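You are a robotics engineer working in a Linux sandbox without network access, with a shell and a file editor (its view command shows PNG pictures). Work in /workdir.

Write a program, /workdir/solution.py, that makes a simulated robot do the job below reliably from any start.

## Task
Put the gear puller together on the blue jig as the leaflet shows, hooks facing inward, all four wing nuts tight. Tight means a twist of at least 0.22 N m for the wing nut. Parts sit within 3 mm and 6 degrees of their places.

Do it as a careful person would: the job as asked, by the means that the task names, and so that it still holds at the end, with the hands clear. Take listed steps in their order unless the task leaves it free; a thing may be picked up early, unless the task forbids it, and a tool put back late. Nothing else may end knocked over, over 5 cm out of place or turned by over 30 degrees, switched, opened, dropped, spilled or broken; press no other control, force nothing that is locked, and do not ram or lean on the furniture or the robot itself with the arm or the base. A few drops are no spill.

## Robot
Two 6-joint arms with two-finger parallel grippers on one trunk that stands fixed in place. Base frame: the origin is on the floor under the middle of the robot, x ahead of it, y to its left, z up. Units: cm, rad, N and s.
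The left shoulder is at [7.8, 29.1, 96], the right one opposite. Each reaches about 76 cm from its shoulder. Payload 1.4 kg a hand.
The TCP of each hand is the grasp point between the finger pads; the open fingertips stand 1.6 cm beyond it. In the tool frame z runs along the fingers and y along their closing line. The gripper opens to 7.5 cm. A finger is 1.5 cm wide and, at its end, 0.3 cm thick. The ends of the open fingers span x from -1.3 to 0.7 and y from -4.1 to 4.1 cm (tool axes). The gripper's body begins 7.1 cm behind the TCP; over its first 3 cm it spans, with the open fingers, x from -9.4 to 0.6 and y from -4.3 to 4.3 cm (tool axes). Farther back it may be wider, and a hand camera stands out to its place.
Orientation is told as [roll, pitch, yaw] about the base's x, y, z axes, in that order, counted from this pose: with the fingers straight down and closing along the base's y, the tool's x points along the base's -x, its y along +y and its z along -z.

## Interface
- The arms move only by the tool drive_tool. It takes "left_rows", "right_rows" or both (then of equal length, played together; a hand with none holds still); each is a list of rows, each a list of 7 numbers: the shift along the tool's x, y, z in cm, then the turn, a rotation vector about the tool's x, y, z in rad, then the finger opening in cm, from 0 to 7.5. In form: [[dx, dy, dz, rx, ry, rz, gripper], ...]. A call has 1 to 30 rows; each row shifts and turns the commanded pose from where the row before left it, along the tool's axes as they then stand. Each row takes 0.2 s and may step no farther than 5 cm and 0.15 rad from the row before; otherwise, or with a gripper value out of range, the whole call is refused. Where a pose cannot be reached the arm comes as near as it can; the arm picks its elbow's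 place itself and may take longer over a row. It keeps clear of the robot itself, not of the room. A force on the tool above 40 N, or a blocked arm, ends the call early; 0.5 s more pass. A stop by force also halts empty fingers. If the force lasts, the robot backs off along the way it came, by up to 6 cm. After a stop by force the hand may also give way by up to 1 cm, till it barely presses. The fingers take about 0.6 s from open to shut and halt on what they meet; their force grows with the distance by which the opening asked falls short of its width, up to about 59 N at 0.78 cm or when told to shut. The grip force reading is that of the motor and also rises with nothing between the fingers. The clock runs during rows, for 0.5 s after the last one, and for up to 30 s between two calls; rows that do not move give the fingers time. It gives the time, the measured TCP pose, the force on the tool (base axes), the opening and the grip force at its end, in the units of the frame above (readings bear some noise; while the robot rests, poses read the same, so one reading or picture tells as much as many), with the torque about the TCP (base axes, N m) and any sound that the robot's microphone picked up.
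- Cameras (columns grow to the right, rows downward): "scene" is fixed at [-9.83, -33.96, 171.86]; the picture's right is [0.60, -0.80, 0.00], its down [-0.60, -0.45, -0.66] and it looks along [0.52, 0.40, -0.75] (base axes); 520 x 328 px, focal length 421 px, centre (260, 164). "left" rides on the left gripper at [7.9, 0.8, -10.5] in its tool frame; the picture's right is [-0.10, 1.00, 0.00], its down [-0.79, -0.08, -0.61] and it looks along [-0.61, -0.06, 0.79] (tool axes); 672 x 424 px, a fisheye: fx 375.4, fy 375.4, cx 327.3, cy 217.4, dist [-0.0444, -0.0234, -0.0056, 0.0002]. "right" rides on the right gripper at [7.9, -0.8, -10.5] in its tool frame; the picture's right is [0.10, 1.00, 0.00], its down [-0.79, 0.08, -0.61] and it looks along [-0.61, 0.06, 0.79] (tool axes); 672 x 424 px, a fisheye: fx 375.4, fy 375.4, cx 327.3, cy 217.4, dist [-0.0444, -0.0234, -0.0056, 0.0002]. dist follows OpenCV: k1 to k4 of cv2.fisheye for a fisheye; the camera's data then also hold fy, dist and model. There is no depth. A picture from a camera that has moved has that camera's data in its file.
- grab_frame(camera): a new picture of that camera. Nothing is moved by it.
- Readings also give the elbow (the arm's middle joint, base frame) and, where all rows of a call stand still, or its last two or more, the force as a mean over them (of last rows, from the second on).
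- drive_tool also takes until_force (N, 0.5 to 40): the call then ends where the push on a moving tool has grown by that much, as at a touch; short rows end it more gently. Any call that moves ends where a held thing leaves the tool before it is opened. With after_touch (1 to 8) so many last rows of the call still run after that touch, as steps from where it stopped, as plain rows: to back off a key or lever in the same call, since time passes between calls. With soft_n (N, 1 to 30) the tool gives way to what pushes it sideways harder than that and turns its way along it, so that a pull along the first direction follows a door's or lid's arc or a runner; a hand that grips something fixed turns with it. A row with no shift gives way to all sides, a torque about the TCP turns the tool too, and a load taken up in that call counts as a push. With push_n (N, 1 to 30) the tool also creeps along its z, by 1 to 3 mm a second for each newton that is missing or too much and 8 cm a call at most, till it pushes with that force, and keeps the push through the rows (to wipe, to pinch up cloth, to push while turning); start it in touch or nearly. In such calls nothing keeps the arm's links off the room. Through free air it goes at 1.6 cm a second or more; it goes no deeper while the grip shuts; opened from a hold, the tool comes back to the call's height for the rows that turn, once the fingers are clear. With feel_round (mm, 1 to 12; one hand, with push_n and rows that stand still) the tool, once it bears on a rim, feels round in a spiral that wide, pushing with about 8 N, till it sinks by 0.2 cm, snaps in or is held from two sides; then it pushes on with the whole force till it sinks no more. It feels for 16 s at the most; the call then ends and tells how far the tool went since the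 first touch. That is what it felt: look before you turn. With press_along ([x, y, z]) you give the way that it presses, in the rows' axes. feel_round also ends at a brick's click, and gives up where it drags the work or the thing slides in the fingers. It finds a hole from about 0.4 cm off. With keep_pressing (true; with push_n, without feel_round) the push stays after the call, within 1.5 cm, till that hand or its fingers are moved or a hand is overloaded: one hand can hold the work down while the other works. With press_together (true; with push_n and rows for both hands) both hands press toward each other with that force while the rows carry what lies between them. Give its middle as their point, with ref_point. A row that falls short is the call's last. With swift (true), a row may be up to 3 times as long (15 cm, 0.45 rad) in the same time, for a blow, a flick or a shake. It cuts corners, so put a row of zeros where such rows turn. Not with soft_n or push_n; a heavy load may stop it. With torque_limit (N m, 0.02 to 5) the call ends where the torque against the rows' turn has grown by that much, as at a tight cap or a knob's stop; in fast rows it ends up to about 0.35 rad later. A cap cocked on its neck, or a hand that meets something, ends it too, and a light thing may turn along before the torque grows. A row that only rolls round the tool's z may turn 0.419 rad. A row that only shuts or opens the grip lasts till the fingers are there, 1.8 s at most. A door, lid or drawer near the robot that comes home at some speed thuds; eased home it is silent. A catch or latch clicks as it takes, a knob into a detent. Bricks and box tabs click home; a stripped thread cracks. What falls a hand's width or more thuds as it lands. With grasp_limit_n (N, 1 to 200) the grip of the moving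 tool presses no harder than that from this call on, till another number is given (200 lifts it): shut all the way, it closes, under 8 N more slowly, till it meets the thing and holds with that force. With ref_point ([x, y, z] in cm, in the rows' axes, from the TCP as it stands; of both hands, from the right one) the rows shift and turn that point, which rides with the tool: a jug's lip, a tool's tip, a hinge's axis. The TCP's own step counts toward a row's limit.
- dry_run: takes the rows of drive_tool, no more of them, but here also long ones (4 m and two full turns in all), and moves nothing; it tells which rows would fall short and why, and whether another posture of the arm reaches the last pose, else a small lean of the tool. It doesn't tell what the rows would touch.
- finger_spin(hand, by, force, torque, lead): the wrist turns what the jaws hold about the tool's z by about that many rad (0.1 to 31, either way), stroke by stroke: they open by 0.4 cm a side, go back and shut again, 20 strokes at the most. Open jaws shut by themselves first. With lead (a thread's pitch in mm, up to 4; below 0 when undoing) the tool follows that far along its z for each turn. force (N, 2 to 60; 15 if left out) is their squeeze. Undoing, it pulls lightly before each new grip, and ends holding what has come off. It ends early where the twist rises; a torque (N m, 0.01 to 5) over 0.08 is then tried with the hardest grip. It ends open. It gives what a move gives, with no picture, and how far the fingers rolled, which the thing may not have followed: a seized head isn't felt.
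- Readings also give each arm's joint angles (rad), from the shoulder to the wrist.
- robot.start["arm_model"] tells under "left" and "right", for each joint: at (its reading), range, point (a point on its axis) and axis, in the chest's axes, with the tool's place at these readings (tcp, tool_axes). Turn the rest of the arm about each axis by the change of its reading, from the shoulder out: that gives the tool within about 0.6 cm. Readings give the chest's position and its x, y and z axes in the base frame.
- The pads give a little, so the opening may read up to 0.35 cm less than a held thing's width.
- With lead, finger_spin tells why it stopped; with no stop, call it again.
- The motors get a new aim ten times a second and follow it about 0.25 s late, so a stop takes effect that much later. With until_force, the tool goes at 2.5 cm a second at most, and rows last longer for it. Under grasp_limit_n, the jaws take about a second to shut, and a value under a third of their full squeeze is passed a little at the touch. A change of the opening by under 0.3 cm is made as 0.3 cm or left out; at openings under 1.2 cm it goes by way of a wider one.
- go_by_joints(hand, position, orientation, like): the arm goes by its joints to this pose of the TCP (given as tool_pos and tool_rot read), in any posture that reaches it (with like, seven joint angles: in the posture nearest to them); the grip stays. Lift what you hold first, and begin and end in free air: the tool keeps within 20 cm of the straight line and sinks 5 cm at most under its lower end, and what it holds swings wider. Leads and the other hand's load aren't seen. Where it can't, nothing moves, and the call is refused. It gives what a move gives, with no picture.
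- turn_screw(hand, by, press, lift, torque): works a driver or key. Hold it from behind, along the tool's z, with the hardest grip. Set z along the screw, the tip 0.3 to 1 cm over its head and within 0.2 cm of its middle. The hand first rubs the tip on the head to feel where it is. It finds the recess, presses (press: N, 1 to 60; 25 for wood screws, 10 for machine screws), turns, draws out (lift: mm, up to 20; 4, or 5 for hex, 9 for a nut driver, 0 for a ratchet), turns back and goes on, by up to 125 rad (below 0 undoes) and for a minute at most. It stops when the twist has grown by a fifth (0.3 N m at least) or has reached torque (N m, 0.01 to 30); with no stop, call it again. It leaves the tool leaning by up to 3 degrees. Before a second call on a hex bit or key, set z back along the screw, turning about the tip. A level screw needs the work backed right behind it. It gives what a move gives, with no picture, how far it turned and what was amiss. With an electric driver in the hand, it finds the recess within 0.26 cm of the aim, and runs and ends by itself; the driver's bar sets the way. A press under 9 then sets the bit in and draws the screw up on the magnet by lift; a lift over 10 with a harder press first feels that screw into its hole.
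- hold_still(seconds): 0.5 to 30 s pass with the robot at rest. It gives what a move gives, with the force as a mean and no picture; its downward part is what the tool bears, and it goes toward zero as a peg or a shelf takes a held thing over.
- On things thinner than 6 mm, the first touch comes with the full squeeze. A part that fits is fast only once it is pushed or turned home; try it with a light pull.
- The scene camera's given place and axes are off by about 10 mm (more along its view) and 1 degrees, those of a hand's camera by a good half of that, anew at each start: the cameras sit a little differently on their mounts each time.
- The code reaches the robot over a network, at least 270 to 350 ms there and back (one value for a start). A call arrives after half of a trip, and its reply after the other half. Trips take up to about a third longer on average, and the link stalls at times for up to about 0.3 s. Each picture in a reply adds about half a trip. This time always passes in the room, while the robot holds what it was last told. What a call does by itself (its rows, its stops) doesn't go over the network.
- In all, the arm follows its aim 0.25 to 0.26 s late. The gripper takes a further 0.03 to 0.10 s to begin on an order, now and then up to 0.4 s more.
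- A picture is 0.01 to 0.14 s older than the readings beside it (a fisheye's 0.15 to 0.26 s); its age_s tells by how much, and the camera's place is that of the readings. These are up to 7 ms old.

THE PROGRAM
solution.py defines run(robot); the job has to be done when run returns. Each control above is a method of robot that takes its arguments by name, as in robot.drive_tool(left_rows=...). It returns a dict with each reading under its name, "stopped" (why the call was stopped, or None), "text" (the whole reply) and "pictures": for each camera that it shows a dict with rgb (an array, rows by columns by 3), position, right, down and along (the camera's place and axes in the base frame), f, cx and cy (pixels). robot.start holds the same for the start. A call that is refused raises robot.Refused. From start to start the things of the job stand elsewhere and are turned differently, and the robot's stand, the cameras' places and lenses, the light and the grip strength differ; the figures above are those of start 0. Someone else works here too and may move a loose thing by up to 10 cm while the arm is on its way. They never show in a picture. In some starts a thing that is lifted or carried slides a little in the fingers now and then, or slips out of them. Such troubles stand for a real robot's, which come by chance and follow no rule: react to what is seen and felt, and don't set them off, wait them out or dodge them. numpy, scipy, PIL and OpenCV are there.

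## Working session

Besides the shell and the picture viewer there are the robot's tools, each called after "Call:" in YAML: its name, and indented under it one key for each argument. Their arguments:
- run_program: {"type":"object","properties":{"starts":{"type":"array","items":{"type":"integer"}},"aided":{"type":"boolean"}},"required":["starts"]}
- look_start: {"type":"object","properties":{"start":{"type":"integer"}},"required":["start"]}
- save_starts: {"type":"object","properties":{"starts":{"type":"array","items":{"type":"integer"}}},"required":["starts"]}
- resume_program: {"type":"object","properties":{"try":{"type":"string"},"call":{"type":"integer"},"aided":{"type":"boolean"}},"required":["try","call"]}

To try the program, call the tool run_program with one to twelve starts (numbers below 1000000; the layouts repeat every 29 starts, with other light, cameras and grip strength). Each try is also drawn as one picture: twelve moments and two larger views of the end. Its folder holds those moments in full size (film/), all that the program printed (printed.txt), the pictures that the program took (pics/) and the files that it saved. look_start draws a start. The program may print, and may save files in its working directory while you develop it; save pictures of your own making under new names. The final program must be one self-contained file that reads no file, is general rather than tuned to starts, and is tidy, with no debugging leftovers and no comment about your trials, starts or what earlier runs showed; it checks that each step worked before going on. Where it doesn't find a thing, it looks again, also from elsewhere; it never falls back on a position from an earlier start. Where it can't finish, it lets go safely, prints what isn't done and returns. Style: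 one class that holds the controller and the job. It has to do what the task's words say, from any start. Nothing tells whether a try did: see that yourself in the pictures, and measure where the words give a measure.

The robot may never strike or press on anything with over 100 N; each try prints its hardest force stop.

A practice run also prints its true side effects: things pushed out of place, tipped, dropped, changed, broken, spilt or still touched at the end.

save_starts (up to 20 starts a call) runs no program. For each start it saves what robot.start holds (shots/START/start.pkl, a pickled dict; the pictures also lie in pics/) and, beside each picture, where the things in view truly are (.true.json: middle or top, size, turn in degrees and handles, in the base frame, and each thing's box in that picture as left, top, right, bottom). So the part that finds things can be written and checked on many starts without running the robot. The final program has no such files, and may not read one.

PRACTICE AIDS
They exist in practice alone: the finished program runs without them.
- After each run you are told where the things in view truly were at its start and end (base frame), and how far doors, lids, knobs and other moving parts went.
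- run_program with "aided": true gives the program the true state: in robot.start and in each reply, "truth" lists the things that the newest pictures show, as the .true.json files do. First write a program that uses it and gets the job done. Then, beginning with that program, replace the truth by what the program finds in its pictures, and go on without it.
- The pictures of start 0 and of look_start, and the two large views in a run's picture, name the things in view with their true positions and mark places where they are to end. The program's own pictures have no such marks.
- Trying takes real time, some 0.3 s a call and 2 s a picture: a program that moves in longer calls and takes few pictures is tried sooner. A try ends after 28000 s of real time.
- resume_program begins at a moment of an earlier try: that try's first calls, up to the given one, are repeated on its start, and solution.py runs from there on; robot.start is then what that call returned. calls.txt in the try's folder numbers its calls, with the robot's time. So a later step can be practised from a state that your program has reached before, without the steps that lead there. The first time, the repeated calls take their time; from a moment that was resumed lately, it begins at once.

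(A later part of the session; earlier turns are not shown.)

```bash
cd /workdir; sed -n 308,326p src/a_geom.py; cat src/c_arm.py src/d_ctl.py
```

```text
    ways = np.array([sideways, unit(np.cross(sight, sideways))]) * np.linalg.norm(sight) / view.lens.f
    flow = np.stack([pixels_of(view, points + way) - at for way in ways])
    steps = np.arange(-reach, reach + 0.1, 1.5)
    grid = np.stack(np.meshgrid(steps, steps, indexing='ij'), -1)
    strength = contrast(view, at + np.einsum('abk,knc->abnc', grid, flow), normals, np.zeros(1))[0][..., 0]
    score = strength @ span / span.sum()
    tops = np.argwhere(score == ndimage.maximum_filter(score, 5))
    tops = tops[np.argsort(-score[tuple(tops.T)])[:count]]
    return [frame(grid[a, b] @ ways) for a, b in tops]


def refit(views, shape, pose, pivot, spread, others, reach, turns):
    """The best fit of a lying shape that may be turned, and shifted by up to reach pixels of the first view."""
    fits = [Item(pose=pose, match=0.0)]
    for angle in turns:
        start = level(*pivot, angle) @ frame(-pivot) @ pose
        for shift in slide(views[0], shape, start, reach, others, 2):
            place = ground(views[0], pixels_of(views[0], pivot + shift[:3, 3]), pivot[2])
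            fits.append(settle(views, shape, frame(place - pivot) @ start, frame(place), spread, others, (4, 3, 3, 2.5, 2.5)))


# ---------------------------------------------------------------- the arms

JOINTS = [0, 1, 3, 4, 5, 6]
HOME = np.array([0, 0, 1, 1, 1, 0]) * np.pi / 2
PARKED = np.array([-0.8, 0.0, 1.7, 1.25, 1.57, 0])
STRAIGHT = 0.24                                         # the elbow's reading with the arm stretched
FRICTION = np.array([8, 30, 20, 21, 22, 17]) * 1e-3     # by how much a link trails its aim
PLAY = np.array([2.7, 1.6, 0.6, 1.4, 2.7, 1.2]) * 1e-3  # by how much a link trails its motor
SCATTER = np.array([2.5, 5, 7, 4, 3.5, 3]) * 1e-3       # how uncertain a joint's small step is
STIFFNESS = np.array([80, 80, 80, 10, 10, 10.0])        # N m per rad
DOUBT = np.r_[[0.04] * 6, [0.5] * 3, [0.01] * 3, [0.2] * 3, [0.01] * 3]   # joint zeros, camera mount, arm's foot


def picture_pose(picture):
    u, _, v = np.linalg.svd(np.array([picture['right'], picture['down'], picture['along']]).T)
    return frame(picture['position'], u @ v)


def tool_frame(place, angles):
    return frame(place, Rotation.from_euler('xyz', angles).as_matrix() @ DOWN)


def adjoint(pose):
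    """Carries a small shift and turn from a frame's own axes into those that it is given in."""
    axes = pose[:3, :3]
    return np.block([[axes, np.cross(pose[:3, 3], axes.T).T], [np.zeros((3, 3)), axes]])


def make_arm(name, start):
    """An arm's links as they stand with the upper arm up and the fingers down."""
    model = start['arm_model'][name]
    chest = np.round(start['chest position'], 1)
    pose, points, axes = np.eye(4), [], []
    for joint, home in zip(JOINTS, HOME):
        point, axis = np.array(model['point'][joint]) + chest, unit(np.array(model['axis'][joint]))
        points.append(carry(pose, point))
        axes.append(pose[:3, :3] @ axis)
        pose = pose @ frame(point) @ frame(axes=turn(axis * (home - model['at'][joint]))) @ frame(-point)
    points, tcp = np.array(points), carry(pose, np.array(model['tcp']) + chest)
    wrist = np.array([points[3, 0], points[0, 1], points[4, 2]])
    steps = np.diff([points[0], points[1], points[2], points[3], wrist, tcp], axis=0) * (1, 0, 1)
    tool = tool_frame(start[name + '_tool_pos'], start[name + '_tool_rot'])
    return Item(name=name, foot=points[0], steps=steps, signs=np.round(np.sum(axes * np.array([Z, Y, Y, Y, X, Z]), 1)),
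                limits=np.array(model['range'])[JOINTS], mount=inverse(tool) @ picture_pose(start['pictures'][name]),
                error=np.zeros(18), aim=None, grip=7.5, sag=np.array([0, -4, -5, 0, 0, 0]) * 1e-3, friction=FRICTION.copy(), held=None,
                white=None)


def forward(arm, joints, true=True):
    """The tool's pose at joint readings, truly or as the robot reckons it; with the joints' places and axes."""
    pose = frame(arm.foot) @ nudge(arm.error[12:] * true)
    angles = (joints + arm.error[:6] * true - HOME) * arm.signs
    points, axes = [], []
    for axis, angle, sign, step in zip((Z, Y, Y, Y, X, Z), angles, arm.signs, [*arm.steps[:4], np.zeros(3), arm.steps[4]]):
        points.append(pose[:3, 3])
        axes.append(pose[:3, :3] @ axis * sign)
        spin = turn(axis * angle)
        pose = pose @ frame(spin @ step, spin)
    return pose @ frame(axes=DOWN), np.array(points), np.array(axes)


def tool_at(arm, joints):
    return forward(arm, joints)[0]


def jacobian(arm, joints, point=None):
    """How a point on the tool moves and the tool turns with each joint, in the base's axes."""
    pose, points, axes = forward(arm, joints)
    return np.vstack([np.cross(axes, (pose[:3, 3] if point is None else point) - points).T, axes.T])


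def postures(arm, poses, margin):
    """The joint readings that put the tool truly at each of many poses; not a number where one is out of reach."""
    local = inverse(frame(arm.foot) @ nudge(arm.error[12:])) @ poses
    axes = local[..., :3, :3] * np.diag(DOWN)
    wrist = local[..., :3, 3] - axes @ arm.steps[4]
    yaw = np.arctan2(wrist[..., 1], wrist[..., 0])
    flat = (axes[..., 0, :] + 1j * axes[..., 1, :]) * np.exp(-1j * yaw)[..., None]
    pitch = np.arctan2(flat[..., 2].real, axes[..., 2, 2])
    lean, roll = -np.arcsin(np.clip(flat[..., 2].imag, -1, 1)), np.arctan2(flat[..., 0].imag, flat[..., 1].imag)
    base, upper, lower, hand = arm.steps[:4, 2] + 1j * arm.steps[:4, 0]
    reach = wrist[..., 2] + 1j * np.hypot(wrist[..., 0], wrist[..., 1]) - hand * np.exp(1j * pitch) - base
    bend = np.arccos(np.clip((abs(reach) ** 2 - abs(upper) ** 2 - abs(lower) ** 2) / (2 * abs(upper * lower)), -1, 1))
    shoulder = np.angle(reach) - np.angle(abs(upper) + abs(lower) * np.exp(1j * bend)) - np.angle(upper)
    elbow = bend - np.angle(lower) + np.angle(upper)
    joints = np.stack([yaw, shoulder, elbow, pitch - shoulder - elbow, lean, roll], -1) * arm.signs + HOME - arm.error[:6]
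    within = np.all((joints > arm.limits[:, 0] + margin) & (joints < arm.limits[:, 1] - margin), -1) & (bend > 0.14 + margin)
    return np.where(within[..., None], joints, np.nan)


def solve(arm, pose, margin=0.07):
    joints = postures(arm, pose, margin)
    return None if np.isnan(joints[0]) else joints


def hand_pose(place, yaw, tilt=0.0, lean=0.0):
    """A tool pose: tilt swings the fingers forward about their closing line, lean swings them to the left."""
    return frame(place, turn(Z * yaw) @ turn(X * lean) @ turn(-Y * tilt) @ DOWN)


class Failed(Exception):
    """A step of the job can't be done."""


class Assembler:
    """The controller and the job."""

    def __init__(self, robot):
        self.robot, self.now = robot, robot.start
        self.arms = [make_arm(name, robot.start) for name in ('left', 'right')]
        self.jig = Item(kind='jig', shape=jig_shape(), pose=None)
        self.seats = seats()
        self.fixtures, self.parts, self.sightings, self.active = [self.jig], [], [], None
        self.boxes = [(level(50, 0, TABLE - 10), np.array([200, 200, 10])), (level(0, 0, 82), np.array([18, 47, 7]))]

    # ------------------------------------------------------------ moving

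    def joints(self, arm):
        """The joint readings, made finer with the reading of the tool's place."""
        coarse = np.array(self.now[arm.name + '_joint angles'])[JOINTS]
        slope = jacobian(arm, coarse)[:3]
        off = self.now[arm.name + '_tool_pos'] - forward(arm, coarse, False)[0][:3, 3]
        return coarse + slope.T @ np.linalg.solve(slope @ slope.T + 1200 * np.eye(3), off)

    def stance(self, arm):
        """The joint readings less the play in the gears."""
        joints = self.joints(arm)
        return joints - PLAY * np.clip((arm.aim - joints) / (0.8 * FRICTION - 1.6 * PLAY), -1, 1)

    def tool(self, arm):
        return tool_at(arm, self.stance(arm))

    def opening(self, arm):
        return self.now[arm.name + '_opening']

    def anchor(self, arm):
        """Makes the commanded pose known by commanding the present one."""
        joints = np.array(self.now[arm.name + '_joint angles'])[JOINTS]
        pose = forward(arm, joints, False)[0]
        angles = Rotation.from_matrix(pose[:3, :3] @ DOWN).as_euler('xyz')
        try:
            self.now = self.robot.go_by_joints(hand=arm.name, position=pose[:3, 3].tolist(), orientation=angles.tolist(),
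                                               like=np.insert(joints, 2, 0).tolist())
        except self.robot.Refused:
            pass
        arm.aim = joints

    def rows(self, arm, aims, grips, pace):
        """Rows that lead through joint aims, split where a step is too long, and the aim after each."""
        rows, passed = [], []
        aim, pose = arm.aim, forward(arm, arm.aim, False)[0]
        for goal, grip in zip(aims, grips):
            count = 1
            while True:
                stops = [aim + (goal - aim) * k / count for k in range(1, count + 1)]
                poses = [pose] + [forward(arm, stop, False)[0] for stop in stops]
                steps = np.array([gap(a, b) for a, b in zip(poses, poses[1:])])
                size = max(np.linalg.norm(steps[:, :3], axis=1).max() / pace, np.linalg.norm(steps[:, 3:], axis=1).max() / 0.147)
                if size <= 1:
                    break
                count = max(count + 1, int(count * size))
            rows += [[*step.tolist(), float(grip)] for step in steps]
            passed += stops
            aim, pose = goal, poses[-1]
        return rows, passed

    def drive(self, arm, aims, grips=None, pace=4.9, **options):
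        """Plays joint aims, a row or more for each.  Returns False where the robot stopped short."""
        aims = np.clip(aims, arm.limits[:, 0] + 0.01, arm.limits[:, 1] - 0.01)
        rows, passed = self.rows(arm, aims, np.broadcast_to(arm.grip if grips is None else grips, len(aims)), pace)
        for first in range(0, len(rows), 30):
            self.now = self.robot.drive_tool(**{arm.name + '_rows': rows[first:first + 30]}, **options)
            arm.aim, arm.grip = passed[first:first + 30][-1], rows[first:first + 30][-1][6]
            if self.now['stopped'] or any('out of reach' in key for key in self.now):
                self.anchor(arm)
                return False
        return True

    def slack(self, arm, joints):
        """The aim that leaves the joints where they are, in the middle of their friction."""
        if arm.held is None:
            return joints + arm.sag
        middle = carry(tool_at(arm, joints) @ arm.held.grip, KINDS[arm.held.kind].middle)
        return joints + arm.sag + jacobian(arm, joints, middle)[2] * 0.0981 * KINDS[arm.held.kind].mass / STIFFNESS

    def friction(self, arm, joints):
        """By how much each joint trails its aim: the shoulder the more, the farther the arm reaches."""
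        tool, points, _ = forward(arm, joints)
        return arm.friction + np.eye(6)[1] * 5e-4 * (np.hypot(*((points[3] + tool[:3, 3]) / 2 - points[1])[:2]) - 40)

    def go(self, arm, stops, rest=1, learn=True, **options):
        """Pulls the joints through stances against their friction, and learns how far they trail."""
        stops, start = np.array(stops), self.stance(arm)
        ways = np.clip(np.diff(stops, axis=0, prepend=[start]) / 0.0015, -1, 1)
        aims = [self.slack(arm, stop) + self.friction(arm, stop) * way for stop, way in zip(stops, ways)]
        done = self.drive(arm, aims + aims[-1:] * rest, **options)
        stance = self.stance(arm)
        if done and learn and np.abs(stops[-1] - stance).max() < 0.025:
            moved = (np.abs(ways[-1]) > 0.99) & ((stance - start) * ways[-1] > 0.004)
            miss = np.clip(stops[-1] - stance, -0.012, 0.012) * moved
            arm.sag += (0, 0.2, 0.2, 0.15, 0.1, 0.05) * miss
            arm.friction += 0.08 * miss * ways[-1]
        return done

    def line(self, arm, goal, pace=1.5, **options):
        """Moves the tool straight to a pose."""
        start = self.tool(arm)
        way = gap(start, goal)
        count = int(max(np.linalg.norm(way[:3]) / pace, np.linalg.norm(way[3:]) / 0.1)) + 1
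        stops = [solve(arm, start @ nudge(way * (k + 1) / count), 0.02) for k in range(count)]
        if stops[-1] is None:
            raise Failed('a pose is out of reach')
        return self.go(arm, [stop for stop in stops if stop is not None], **options)

    def reach(self, arm, goal, point=(0, 0, 1), within=(0.1, 0.1, 0.15, 0.03, 0.03, 0.03), tries=5):
        """Closes in on a tool pose with the fewest, finest joints.  point is what has to be exact."""
        for attempt in range(tries + 1):
            stance = self.stance(arm)
            tool = tool_at(arm, stance)
            miss = np.r_[carry(goal, point) - carry(tool, point), rotvec(goal[:3, :3] @ tool[:3, :3].T)] / within
            if np.abs(miss).max() < 1 or attempt == tries:
                return np.abs(miss).max()
            slope = jacobian(arm, stance, carry(tool, point)) / np.array(within)[:, None]
            noise = np.sum((slope * SCATTER) ** 2, 0)
            options = []
            for used in np.array(list(product((0, 1), repeat=6)))[1:]:
                step = np.linalg.solve((slope * used).T @ (slope * used) + 30 * np.eye(6), (slope * used).T @ miss)
                options.append((np.sum((slope @ step - miss) ** 2) + noise @ used, step))
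            self.go(arm, [stance + min(options, key=lambda option: option[0])[1]])

    def set_grip(self, arm, opening, force=200):
        self.drive(arm, [self.slack(arm, self.stance(arm))] * 3, [arm.grip, opening, opening], grasp_limit_n=force)

    # ------------------------------------------------------------ keeping clear

    def surroundings(self, without=()):
        """The points of all things that stand about."""
        held = [arm.held for arm in self.arms]
        return np.vstack([np.zeros(3)] + [carry(thing.pose, thing.shape.cloud) for thing in self.fixtures + self.parts
                                          if thing.pose is not None and thing not in without and thing not in held])

    def box_gap(self, points, radii=0):
        """How far sets of points are from the big surfaces."""
        gaps = []
        for pose, half in self.boxes:
            over = np.abs(carry(inverse(pose), points)) - half
            gaps.append((np.linalg.norm(np.maximum(over, 0), axis=-1) + np.minimum(over.max(-1), 0) - radii).min(-1))
        return np.min(gaps, 0)

    def clearance(self, tool, cloud, width, opening):
        """How far the hand is from everything else."""
        points = hand_points(tool, opening)
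        near = cloud[(cloud[:, 2] > np.min(points[:, 2] - HAND[:, 3]) - 3) & (np.abs(cloud[:, :2] - tool[:2, 3]).max(1) < 17)]
        return hand_gap(carry(inverse(tool), near), width, opening).min(initial=min(self.box_gap(points, HAND[:, 3]), 3))

    def headroom(self, arm, joints, cloud, tree, opening):
        """How far the hand and its load are from everything else."""
        tool = tool_at(arm, joints)
        room = self.clearance(tool, cloud, min(opening, arm.grip), max(opening, self.opening(arm)))
        if arm.held is not None:
            load = carry(tool @ arm.held.grip, thin(arm.held.shape.cloud, 1.0))
            room = min(room, tree.query(load, distance_upper_bound=3)[0].min(), self.box_gap(load))
        return room

    def travel(self, arm, goal, opening=None, rest=1):
        """Goes to joints by the simplest way that keeps clear of everything."""
        if goal is None:
            raise Failed('a pose is out of reach')
        if self.active is not arm:
            self.park(self.active)
            self.active = arm
        opening = arm.grip if opening is None else opening
        start, cloud = self.stance(arm), self.surroundings()
        tree, up = cKDTree(cloud), np.array([0, -0.12, 0, 0, 0, 0])
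        ends = [min(self.headroom(arm, joints, cloud, tree, opening) - 0.1, 2.5) for joints in (start, goal)]
        tucked = [np.array([joints[0], 0.25, 1.6, 1.15, 1.57, joints[5]]) for joints in (start, goal)]
        best = None
        for via in ([], [start + up], [goal + up], [start + up, goal + up], [start + up, tucked[0], goal + up],
                    [start + up, tucked[1], goal + up], [start + up, *tucked, goal + up], [*tucked]):
            stops, path = [start, *via, goal], []
            for a, b in zip(stops, stops[1:]):
                count = int(np.abs(b - a) @ (50, 50, 30, 20, 20, 12) / 3) + 1
                path += [a + (b - a) * (k + 1) / count for k in range(count)]
            run = np.cumsum(np.linalg.norm(np.diff([tool_at(arm, q)[:3, 3] for q in [start, *path]], axis=0), axis=1))
            wanted = np.minimum(np.minimum(ends[0] + 0.25 * run, ends[1] + 0.25 * (run[-1] - run)), 2.5)
            lack = max(need - self.headroom(arm, q, cloud, tree, opening) for q, need in zip(path, wanted))
            if best is None or lack < best[0] - 0.2:
                best = lack, stops[1:]
            if lack <= 0:
                break
        stops = []
        for before, stop in zip([start, *best[1]], best[1]):
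            stops += [before + (stop - before) * 0.03, stop - (stop - before) * 0.08, stop]
        return self.go(arm, stops, rest, grips=opening)

    def park(self, arm):
        if arm is not None:
            self.travel(arm, PARKED)
            self.active = None

    # ------------------------------------------------------------ seeing

    def camera(self, arm, joints):
        return tool_at(arm, joints) @ arm.mount @ nudge(arm.error[6:12])

    def look(self, arm):
        picture = self.robot.grab_frame(camera=arm.name)['pictures'][arm.name]
        return self.view_of(arm, picture, self.stance(arm), self.opening(arm))

    def view_of(self, arm, picture, joints, opening):
        """A hand camera's picture, with the hand and its load masked out."""
        view = make_view(picture, self.camera(arm, joints))
        view.arm, view.joints, view.opening, view.tool = arm, joints, opening, tool_at(arm, joints)
        view.fingers = [(FINGER_SHAPE, view.tool @ frame(Y * side * opening / 2, np.diag([1, side, 1]))) for side in (1, -1)]
        view.whole = view.usable.copy()
        blocks = [np.array(list(product((0.6, -4), (-5.6, 5.6), (-6.5, -9))))]
        for side in (1, -1):
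            corners = finger_corners(opening, side)
            blocks += [corners[k:k + 2].reshape(-1, 3) for k in range(len(corners) - 1)]
        for block in blocks:
            paint(view.usable, view, carry(view.tool, block), 0, 3)
        if arm.white is None:
            black = np.median(view.rgb[cv2.erode(view.whole - view.usable, disc(14)) > 0], axis=0) + 2
            arm.white = black.mean() / black
        view.rgb *= arm.white
        return view
```

```bash
cd /workdir; cat src/e_cal.py src/e_see.py
```

```text
    # ------------------------------------------------------------ calibrating

    def calibrate(self, move_jig):
        """Fits the joints' zeros, the cameras' mounts and the arms' feet to all sightings of the jig."""
        scale = np.r_[DOUBT, DOUBT, np.array([5, 5, 0.5]) * (1 if move_jig else 1e-6)]
        for _ in range(3):
            normal, pull = np.eye(39), -np.r_[self.arms[0].error, self.arms[1].error, 0, 0, 0] / scale
            for sighting in self.sightings:
                arm = sighting.arm
                first = 18 * (arm is self.arms[1])
                mount = arm.mount @ nudge(arm.error[6:12])
                slope = np.zeros((6, 39))
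                if sighting.joints is None:
                    miss = gap(np.eye(4), sighting.camera @ inverse(mount))
                else:
                    tool = tool_at(arm, sighting.joints)
                    miss = gap(tool, self.jig.pose @ sighting.camera @ inverse(mount))
                    slope[:, first:first + 6] = np.kron(np.eye(2), tool[:3, :3].T) @ jacobian(arm, sighting.joints)
                    slope[:, first + 12:first + 18] = adjoint(inverse(tool) @ frame(arm.foot))
                    slope[:, 36:] = -adjoint(inverse(tool) @ self.jig.pose)[:, [0, 1, 5]]
                slope[:, first + 6:first + 12] = adjoint(mount)
                slope *= scale
                weight = np.linalg.inv(sighting.doubt)
                weight /= 1 + miss @ weight @ miss / 40
                normal += slope.T @ weight @ slope
                pull += slope.T @ weight @ miss
            step = np.linalg.solve(normal, pull) * scale
            self.arms[0].error += step[:18]
            self.arms[1].error += step[18:36]
            self.jig.pose = self.jig.pose @ level(step[36], step[37], 0, step[38])

    def jig_fit(self, view, doubt):
        """Where the jig appears in a view, when its pose is uncertain by about doubt cm; None if it isn't seen."""
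        shape, others = self.jig.shape, self.others(view, self.jig)
        starts = [self.jig.pose] if len(outline(view, shape, self.jig.pose, others)) >= 150 else []
        if doubt > 1:
            starts.append(best_patch(floor_plan([view], PLATE, jig_colour), JIG_SIZE, PLATE)[0])
        rough, fits = doubt > 0.35, []
        for start in starts:
            for shift in slide(view, shape, start, min(24 * doubt, 40), others, 3) if rough else [np.eye(4)]:
                fits.append(settle([view], shape, shift @ start, shift @ view.tool, np.repeat([1, 0.05], 3) * min(doubt, 1),
                                   others, (10, 8, 6, 4, 3, 2.5, 2.5) if rough else (6, 4, 3, 2.5, 2.5)))
        best = max(fits, key=lambda fit: fit.match, default=None)
        return best if best and best.match > 0.55 else None

    def sight_jig(self, view, doubt, move_jig=False):
        """Uses a view of the jig to calibrate."""
        fit = self.jig_fit(view, doubt)
        if fit:
            self.sightings.append(Item(arm=view.arm, joints=view.joints, camera=inverse(fit.pose) @ view.pose,
                                       doubt=fit.doubt + np.diag(np.repeat([0.06, 0.002], 3) ** 2)))
            self.calibrate(move_jig)
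        return fit

    def sharpen(self, views):
        """Calibrates with whatever these views show of the jig, and brings their poses up to date."""
        for view in views:
            view.pose, view.tool = self.camera(view.arm, view.joints), tool_at(view.arm, view.joints)
            if not any(sighting.joints is view.joints for sighting in self.sightings):
                self.sight_jig(view, 0.3, True)
        for view in views:
            view.pose, view.tool = self.camera(view.arm, view.joints), tool_at(view.arm, view.joints)

    def others(self, view, thing):
        """The shapes and poses of what may hide a thing in a view."""
        return [(other.shape, view.tool @ other.grip if other is view.arm.held else other.pose)
                for other in self.fixtures + self.parts if other is not thing and other.pose is not None]

    def viewpoints(self, arm, target, distances, yaws, tilts):
        """Joints from which the camera looks at a point, in clear air."""
        cloud, radial = self.surroundings(), np.arctan2(*(target - arm.foot)[1::-1])
        for distance, yaw, tilt in product(distances, yaws, tilts):
            pose = hand_pose((0, 0, 0), radial + yaw, tilt)
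            pose[:3, 3] = target - pose[:3, :3] @ (LENS + distance * np.array([-0.33, 0, 0.944]))
            joints = solve(arm, pose, 0.12)
            if joints is not None and pose[2, 3] > 84 and self.clearance(pose, cloud, 0, 7.5) > 2.2:
                yield joints

    def find_jig(self):
        """Looks over the table from above with every camera till the blue plate shows."""
        for arm in self.arms:
            self.anchor(arm)
            self.active = arm
            self.park(arm)
        views = []
        for yaws in ((0.75, 0.25), (1.0, 0.5, 0, -0.4)):
            for arm, yaw in product(self.arms, yaws):
                self.travel(arm, np.array([yaw, -0.13, 1.7, 1.27, 1.57, 0]), 7.5)
                views.append(self.look(arm))
            self.jig.pose, share = best_patch(floor_plan(views, PLATE, jig_colour), JIG_SIZE, PLATE)
            if share > 0.5:
                return views
        raise Failed('the jig was not found')

    def learn_arm(self, arm, count=8):
        """Looks at the jig from stances as unlike each other as can be."""
        options = [joints for spot in ((0, 0, 0), (-6, 5, 0), (5, 3, 0), (-5, -6, 0), (4, -6, 0))
                   for joints in self.viewpoints(arm, carry(self.jig.pose, spot), (22, 30), np.linspace(-1.5, 1.5, 7), (-0.3, 0, 0.3, 0.6))]
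        for joints in list(options[::3]):
            options += [joints + (0, 0, 0, 0, lean, 0) - (lean * 0.45 * arm.signs[0] * arm.signs[4], 0.04, 0, 0, 0, 0) for lean in (-0.3, 0.3)]
        cloud = self.surroundings()
        options = np.array([joints for joints in options if self.clearance(tool_at(arm, joints), cloud, 0, 7.5) > 2.2])
        chosen = [options[np.abs(options - options.mean(0)).sum(1).argmin()]]
        while len(chosen) < count:
            apart = np.linalg.norm((options[:, None] - chosen) * (1.5, 1, 1, 1, 2, 0.7), axis=2).min(1)
            chosen.append(options[apart.argmax()])
        seen = 0
        while chosen:
            here = self.joints(arm) if seen else chosen[0]
            self.travel(arm, chosen.pop(np.abs(np.array(chosen) - here).max(1).argmin()), 7.5)
            seen += bool(self.sight_jig(self.look(arm), (3, 2, 1.5, 1)[min(seen, 3)], True))
        if seen < count / 2:
            raise Failed('the jig is not where it seemed to be')

    # ------------------------------------------------------------ finding the things

    def best_views(self, views, point, count):
        """The nearest views that show a point, from different sides."""
        chosen = []
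        around = point + np.vstack([np.eye(3), -np.eye(3)]) * 1.2
        shown = [sample(view.usable, pixels_of(view, around), cv2.INTER_NEAREST).mean() for view in views]
        for k in np.argsort([np.linalg.norm(view.pose[:3, 3] - point) + 60 * (1 - part) for view, part in zip(views, shown)]):
            sight = unit(views[k].pose[:3, 3] - point)
            if shown[k] > 0.3 and len(chosen) < count and all(sight @ unit(view.pose[:3, 3] - point) < 0.99 for view in chosen):
                chosen.append(views[k])
        return chosen

    def chart(self, views):
        """Finds the table's top, the leaflet and the boards."""
        shade = floor_plan(views, TABLE, tint)
        shade = np.clip(shade - np.median(shade[inside(self.jig.pose, (40, 110))]), 0.03, 0.2)
        edge = best_line((np.roll(shade, 2, 0) - np.roll(shade, -2, 0)) * inside(self.jig.pose @ frame(-24 * X), (16, 110)))
        foot = best_patch((np.roll(shade, -3, 0) - np.roll(shade, 3, 0)) * inside(self.jig.pose @ frame(22 * X), (19, 80)) * 6, (2.4, 42), TABLE)[0]
        self.boxes[2:] = [(foot @ frame(axes=turn(0.3 * Y)) @ frame((4, 0, 13)), np.array([4, 21.2, 15]))]
        self.top = ((CELLS - edge[:2, 3]) @ edge[:2, 0] > 0.5) & inside(self.jig.pose, (68, 119)) & ~inside(foot @ frame(10 * X), (21, 42.6))
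        pale = floor_plan(views, BOARD, paleness)
        wood = self.top & ~inside(self.jig.pose, np.add(JIG_SIZE, 1))
        pale = np.clip((pale - np.median(pale[wood])) / 0.06, -0.5, 1.5) * wood
        found = []
        for _ in BOARDS:
            start = best_patch(pale, BOARD_SIZE, BOARD)[0]
            pale[inside(start, BOARD_SIZE)] = 0
            near = self.best_views(views, start[:3, 3], 5)
            fits = {kind: max((settle(near, shape, start @ spin, start, np.array([0.6, 0.6, 0.1, 0.003, 0.003, 0.03]), (), (9, 7, 5, 4, 3, 2.5))
                               for spin in spins(2)), key=lambda fit: fit.match) for kind, shape in BOARDS.items()}
            found.append(fits)
        found.sort(key=lambda fits: fits['board'].match - fits['rack'].match)
        self.fixtures[1:] = [Item(kind=kind, shape=shape, pose=fits[kind].pose) for (kind, shape), fits in zip(BOARDS.items(), found)]
        self.note('boards', [[round(fit.match, 2) for fit in fits.values()] for fits in found])
        self.heights = np.full(CELLS.shape[:2], TABLE)
        for fixture in self.fixtures:
            size, height = (JIG_SIZE, PLATE) if fixture is self.jig else (BOARD_SIZE, BOARD)
            self.boxes.append((fixture.pose @ frame(-Z), np.r_[size, 2] / 2))
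            self.heights[inside(fixture.pose, size)] = height
            points = carry(level(*fixture.pose[:2, 3], height, heading(fixture.pose)), fixture.shape.cloud)
            np.maximum.at(self.heights, cell_of(points), points[:, 2])

    def strangeness(self, view):
        """How surely each pixel shows something that lies on the table, and how much it counts."""
        shade = cv2.GaussianBlur(tint(view.rgb), (0, 0), 0.6)
        pixels = np.moveaxis(np.indices(shade.shape)[::-1], 0, -1)
        low = ground(view, pixels, TABLE)
        high = low + (view.pose[:3, 3] - low) * (PLATE - TABLE) / (view.pose[2, 3] - TABLE)
        plate = inside(self.jig.pose, np.add(JIG_SIZE, -0.5), high)
        wood = self.top[cell_of(low)] & ~inside(self.jig.pose, np.add(JIG_SIZE, 0.6), high) & ~inside(self.jig.pose, np.add(JIG_SIZE, 0.6), low)
        weight = view.usable * (plate | wood)
        plain = wood & (view.usable > 0) & (shade < -0.15) & (shade > -0.75)
        filled = np.where(plain, shade, np.median(shade[plain]) if plain.any() else -0.35)
        usual = cv2.medianBlur(np.uint8(-250 * filled), 51) / -250
        value = np.maximum(np.where(plate, (0.42 - shade) / 0.2, (shade - usual - 0.05) / 0.1), (-0.8 - shade) / 0.2)
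        verdict = np.dstack([np.clip(value, 0, 1), weight]).astype(np.float32)
        paint(verdict, view, carry(self.boxes[2][0], list(product((-4.3, 0), (-21.2, -7, 7, 21.2), (-13, 0, 15)))), (0, 0), 2)
        for thing in [self.jig] + self.parts:
            self.explain(view, verdict, thing)
        return verdict

    def explain(self, view, verdict, thing):
        if thing.pose is not None:
            for part in thing.shape.prisms[thing is self.jig:]:
                paint(verdict, view, carry(thing.pose, part.corners), (0, 0), 2)

    def guesses(self, kind, seed, views, verdicts):
        """The poses in which a part, resting at a seed point, best fills what is strange there, and how far each may lean."""
        shape, chance, count = KINDS[kind].shape, np.random.default_rng(0), 120
        size = np.ptp(shape.cloud, axis=0).max()
        step, corner = 0.15 + size / 60, np.r_[seed - 0.8 * size - 0.5, TABLE]
        grid = np.moveaxis(np.indices(np.ceil(np.array([1.6 * size + 1, 1.6 * size + 1, 6]) / step).astype(int)), 0, -1)
        volume = gather(views, verdicts, grid * step + corner, 0.15)
        points = thin(shape.cloud, 0.35 + size / 25)
        middle, floor, found = points.mean(0), ndimage.minimum_filter(self.heights, 2), []
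        uneven = np.ptp(self.heights[np.linalg.norm(CELLS - seed, axis=-1) < 0.6 * size]) > 0.3
        for rest, sway in product(KINDS[kind].rests, [KINDS[kind].sway] if kind == 'yoke' else [0, KINDS[kind].sway][:1 + uneven]):
            states = np.c_[np.tile(seed, (12, 1)), np.arange(12) * np.pi / 6, np.zeros((12, 2))]
            noise = np.array([0, 0, 0.2, sway, sway * min(1, 6 / size)])
            for shrink in (1, 1, 0.6, 0.4, 0.25, 0.15):
                tried = (states[:, None] + chance.normal(size=(12, count, 5)) * noise * shrink * (np.arange(count) > 0)[:, None]).reshape(-1, 5)
                axes = Rotation.from_euler('ZYX', tried[:, 2:]).as_matrix() @ rest
                world = (points - middle) @ axes.transpose(0, 2, 1)
                if not noise[0]:
                    tried[:, :2] -= world[np.arange(len(tried)), chance.integers(len(points), size=len(tried)), :2]
                    noise[:2] = 0.25 + size / 25
                world[..., :2] += tried[:, None, :2]
                rise = np.max(floor[cell_of(world)] - world[..., 2], 1)
                world[..., 2] += rise[:, None]
                fill = ndimage.map_coordinates(volume, np.moveaxis((world - corner) / step, -1, 0), order=1).mean(1)
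                best = np.arange(12) * count + fill.reshape(12, count).argmax(1)
                states = tried[best]
            poses = []
            for k in best[np.argsort(-fill[best])]:
                pose = frame((*tried[k, :2], rise[k]), axes[k]) @ frame(-middle)
                if len(poses) < 2 and all(likeness(kind, pose, other) > 0.08 * size for other in poses):
                    poses.append(pose)
                    found.append((fill[k], pose, sway))
        least = max(0.75 * max(fill for fill, _, _ in found), 0.4 if size > 6 else 0.3)
        return [(pose, sway) for fill, pose, sway in found if fill > least]

    def silhouette(self, views, verdicts, shape, pose):
        """The share of a shape's silhouettes that is strange, and that part's mean area less the rest's."""
        strange, whole, shown = 0, 1e-6, 1e-6
        for view, verdict in zip(views, verdicts):
            mask = np.zeros(view.usable.shape, np.uint8)
            for part in shape.prisms:
                paint(mask, view, carry(pose, part.corners), 1)
            value, weight = verdict[cv2.erode(mask, np.ones((2, 2), np.uint8)) > 0].T
            area = (np.linalg.norm(view.pose[:3, 3] - pose[:3, 3]) / view.lens.f) ** 2
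            strange, whole, shown = strange + value @ weight * area, whole + weight.sum() * area, shown + weight.sum() / max(len(weight), 1)
        return strange / whole, (strange - 0.5 * (whole - strange)) / shown

    def identify(self, kinds, seed, views, verdicts):
        """The part that best accounts for something strange at a seed point."""
        def some(point, count):
            chosen = self.best_views(views, point, count)
            return chosen, [verdicts[views.index(view)] for view in chosen]

        def rate(kind, pose, sway, turns=None):
            shape, pivot, lean = KINDS[kind].shape, carry(pose, KINDS[kind].middle), 0.01 + 0.5 * sway
            near, spread = some(pivot, 4), np.array([0.3, 0.3, 0.1 + lean, lean, lean, 0.3])
            if turns is None:
                fit = settle(near[0], shape, pose, frame(pivot), spread, others, (8, 6, 5, 4, 3, 2.5, 2.5) if shape.radius > 5 else (4, 3, 3, 2.5, 2.5))
            else:
                fit = refit(near[0], shape, pose, pivot, spread, others, 7.5, turns / shape.radius)
            share, area = self.silhouette(*near, shape, fit.pose)
            return Item(kind=kind, pose=fit.pose, sway=sway, merit=fit.match * min(share + 0.35, 1),
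                        rank=fit.match ** 1.5 * max(area, 0.2) ** 0.5 * (0.85 if sway else 1))

        wide, others = some(np.r_[seed, self.heights[cell_of(seed)] + 1], 7), self.others(views[0], None)
        fits = []
        for kind in kinds if len(wide[0]) > 1 else ():
            rough = [rate(kind, pose, sway) for pose, sway in self.guesses(kind, seed, *wide)]
            best = max(rough, key=lambda fit: fit.rank, default=None)
            fits += [best, rate(kind, best.pose, best.sway, np.arange(-2, 3) * 0.4)] if best and best.merit > 0.15 else []
        self.note('identify', seed.round(1), ['%s%s t%d m%.2f r%.2f' % (fit.kind, '*' * (fit.sway > 0), np.degrees(np.arccos(fit.pose[2, 2])), fit.merit, fit.rank) for fit in fits])
        return max(fits, key=lambda fit: fit.rank, default=None)

    def missing(self, kind):
        return KINDS[kind].count - sum(part.kind == kind for part in self.parts)

    def find_parts(self, views):
        """Finds the parts that are not yet known: on the rack, then anywhere, the big ones first."""
        def add(found):
            self.parts.append(Item(kind=found.kind, shape=KINDS[found.kind].shape, pose=found.pose, sway=found.sway, grip=None, seat=None, merit=found.merit))
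            for view, verdict in zip(views, verdicts):
                self.explain(view, verdict, self.parts[-1])

        verdicts = [self.strangeness(view) for view in views]
        for kind, slot in SLOTS:
            pose = self.fixtures[1].pose @ slot
            if self.missing(kind) and all(np.linalg.norm(part.pose[:3, 3] - pose[:3, 3]) > 1.5 for part in self.parts):
                fit = settle(self.best_views(views, pose[:3, 3], 4), KINDS[kind].shape, pose, pose, np.array([0.2, 0.2, 0.05, 0.01, 0.01, 0.03]),
                             self.others(views[0], None), (4, 3, 2.5))
                self.note('slot', kind, fit.match)
                if fit.match > 0.45:
                    add(Item(kind=kind, pose=fit.pose, sway=0, merit=fit.match))
        for kinds, area in ((['yoke'], 6), (['jaw', 'link'], 9), (['bolt', 'nut', 'washer'], 0.6)):
            if not any(map(self.missing, kinds)):
                continue
            if kinds == ['yoke']:
                plan = floor_plan(views, TABLE + 2.5, lambda rgb: tint(rgb) < -0.9) * self.top
            else:
                plan = np.max([gather(views, verdicts, np.dstack([CELLS, self.heights + rise]), 0.15) for rise in (0.4, 1.2)], 0)
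            plan = cv2.GaussianBlur(plan, (0, 0), area ** 0.5)
            peaks, fits = np.argwhere((plan == ndimage.maximum_filter(plan, 5)) & (plan > 0.25)), []
            for peak in peaks[np.argsort(-plan[tuple(peaks.T)])][:24]:
                seed = CELLS[tuple(peak)]
                if all(np.linalg.norm(carry(fit.pose, KINDS[fit.kind].shape.cloud)[:, :2] - seed, axis=1).min() > 0.9 for fit in fits):
                    fit = self.identify([kind for kind in kinds if self.missing(kind)], seed, views, verdicts)
                    fits += [fit] if fit and fit.merit > 0.3 else []
            for fit in sorted(fits, key=lambda fit: -fit.merit):
                middle = carry(fit.pose, KINDS[fit.kind].middle)
                if self.missing(fit.kind) and all(np.linalg.norm((carry(part.pose, part.shape.cloud) - middle) * (1, 1, 0.3), axis=1).min() > 0.7 for part in self.parts):
                    add(fit)
```

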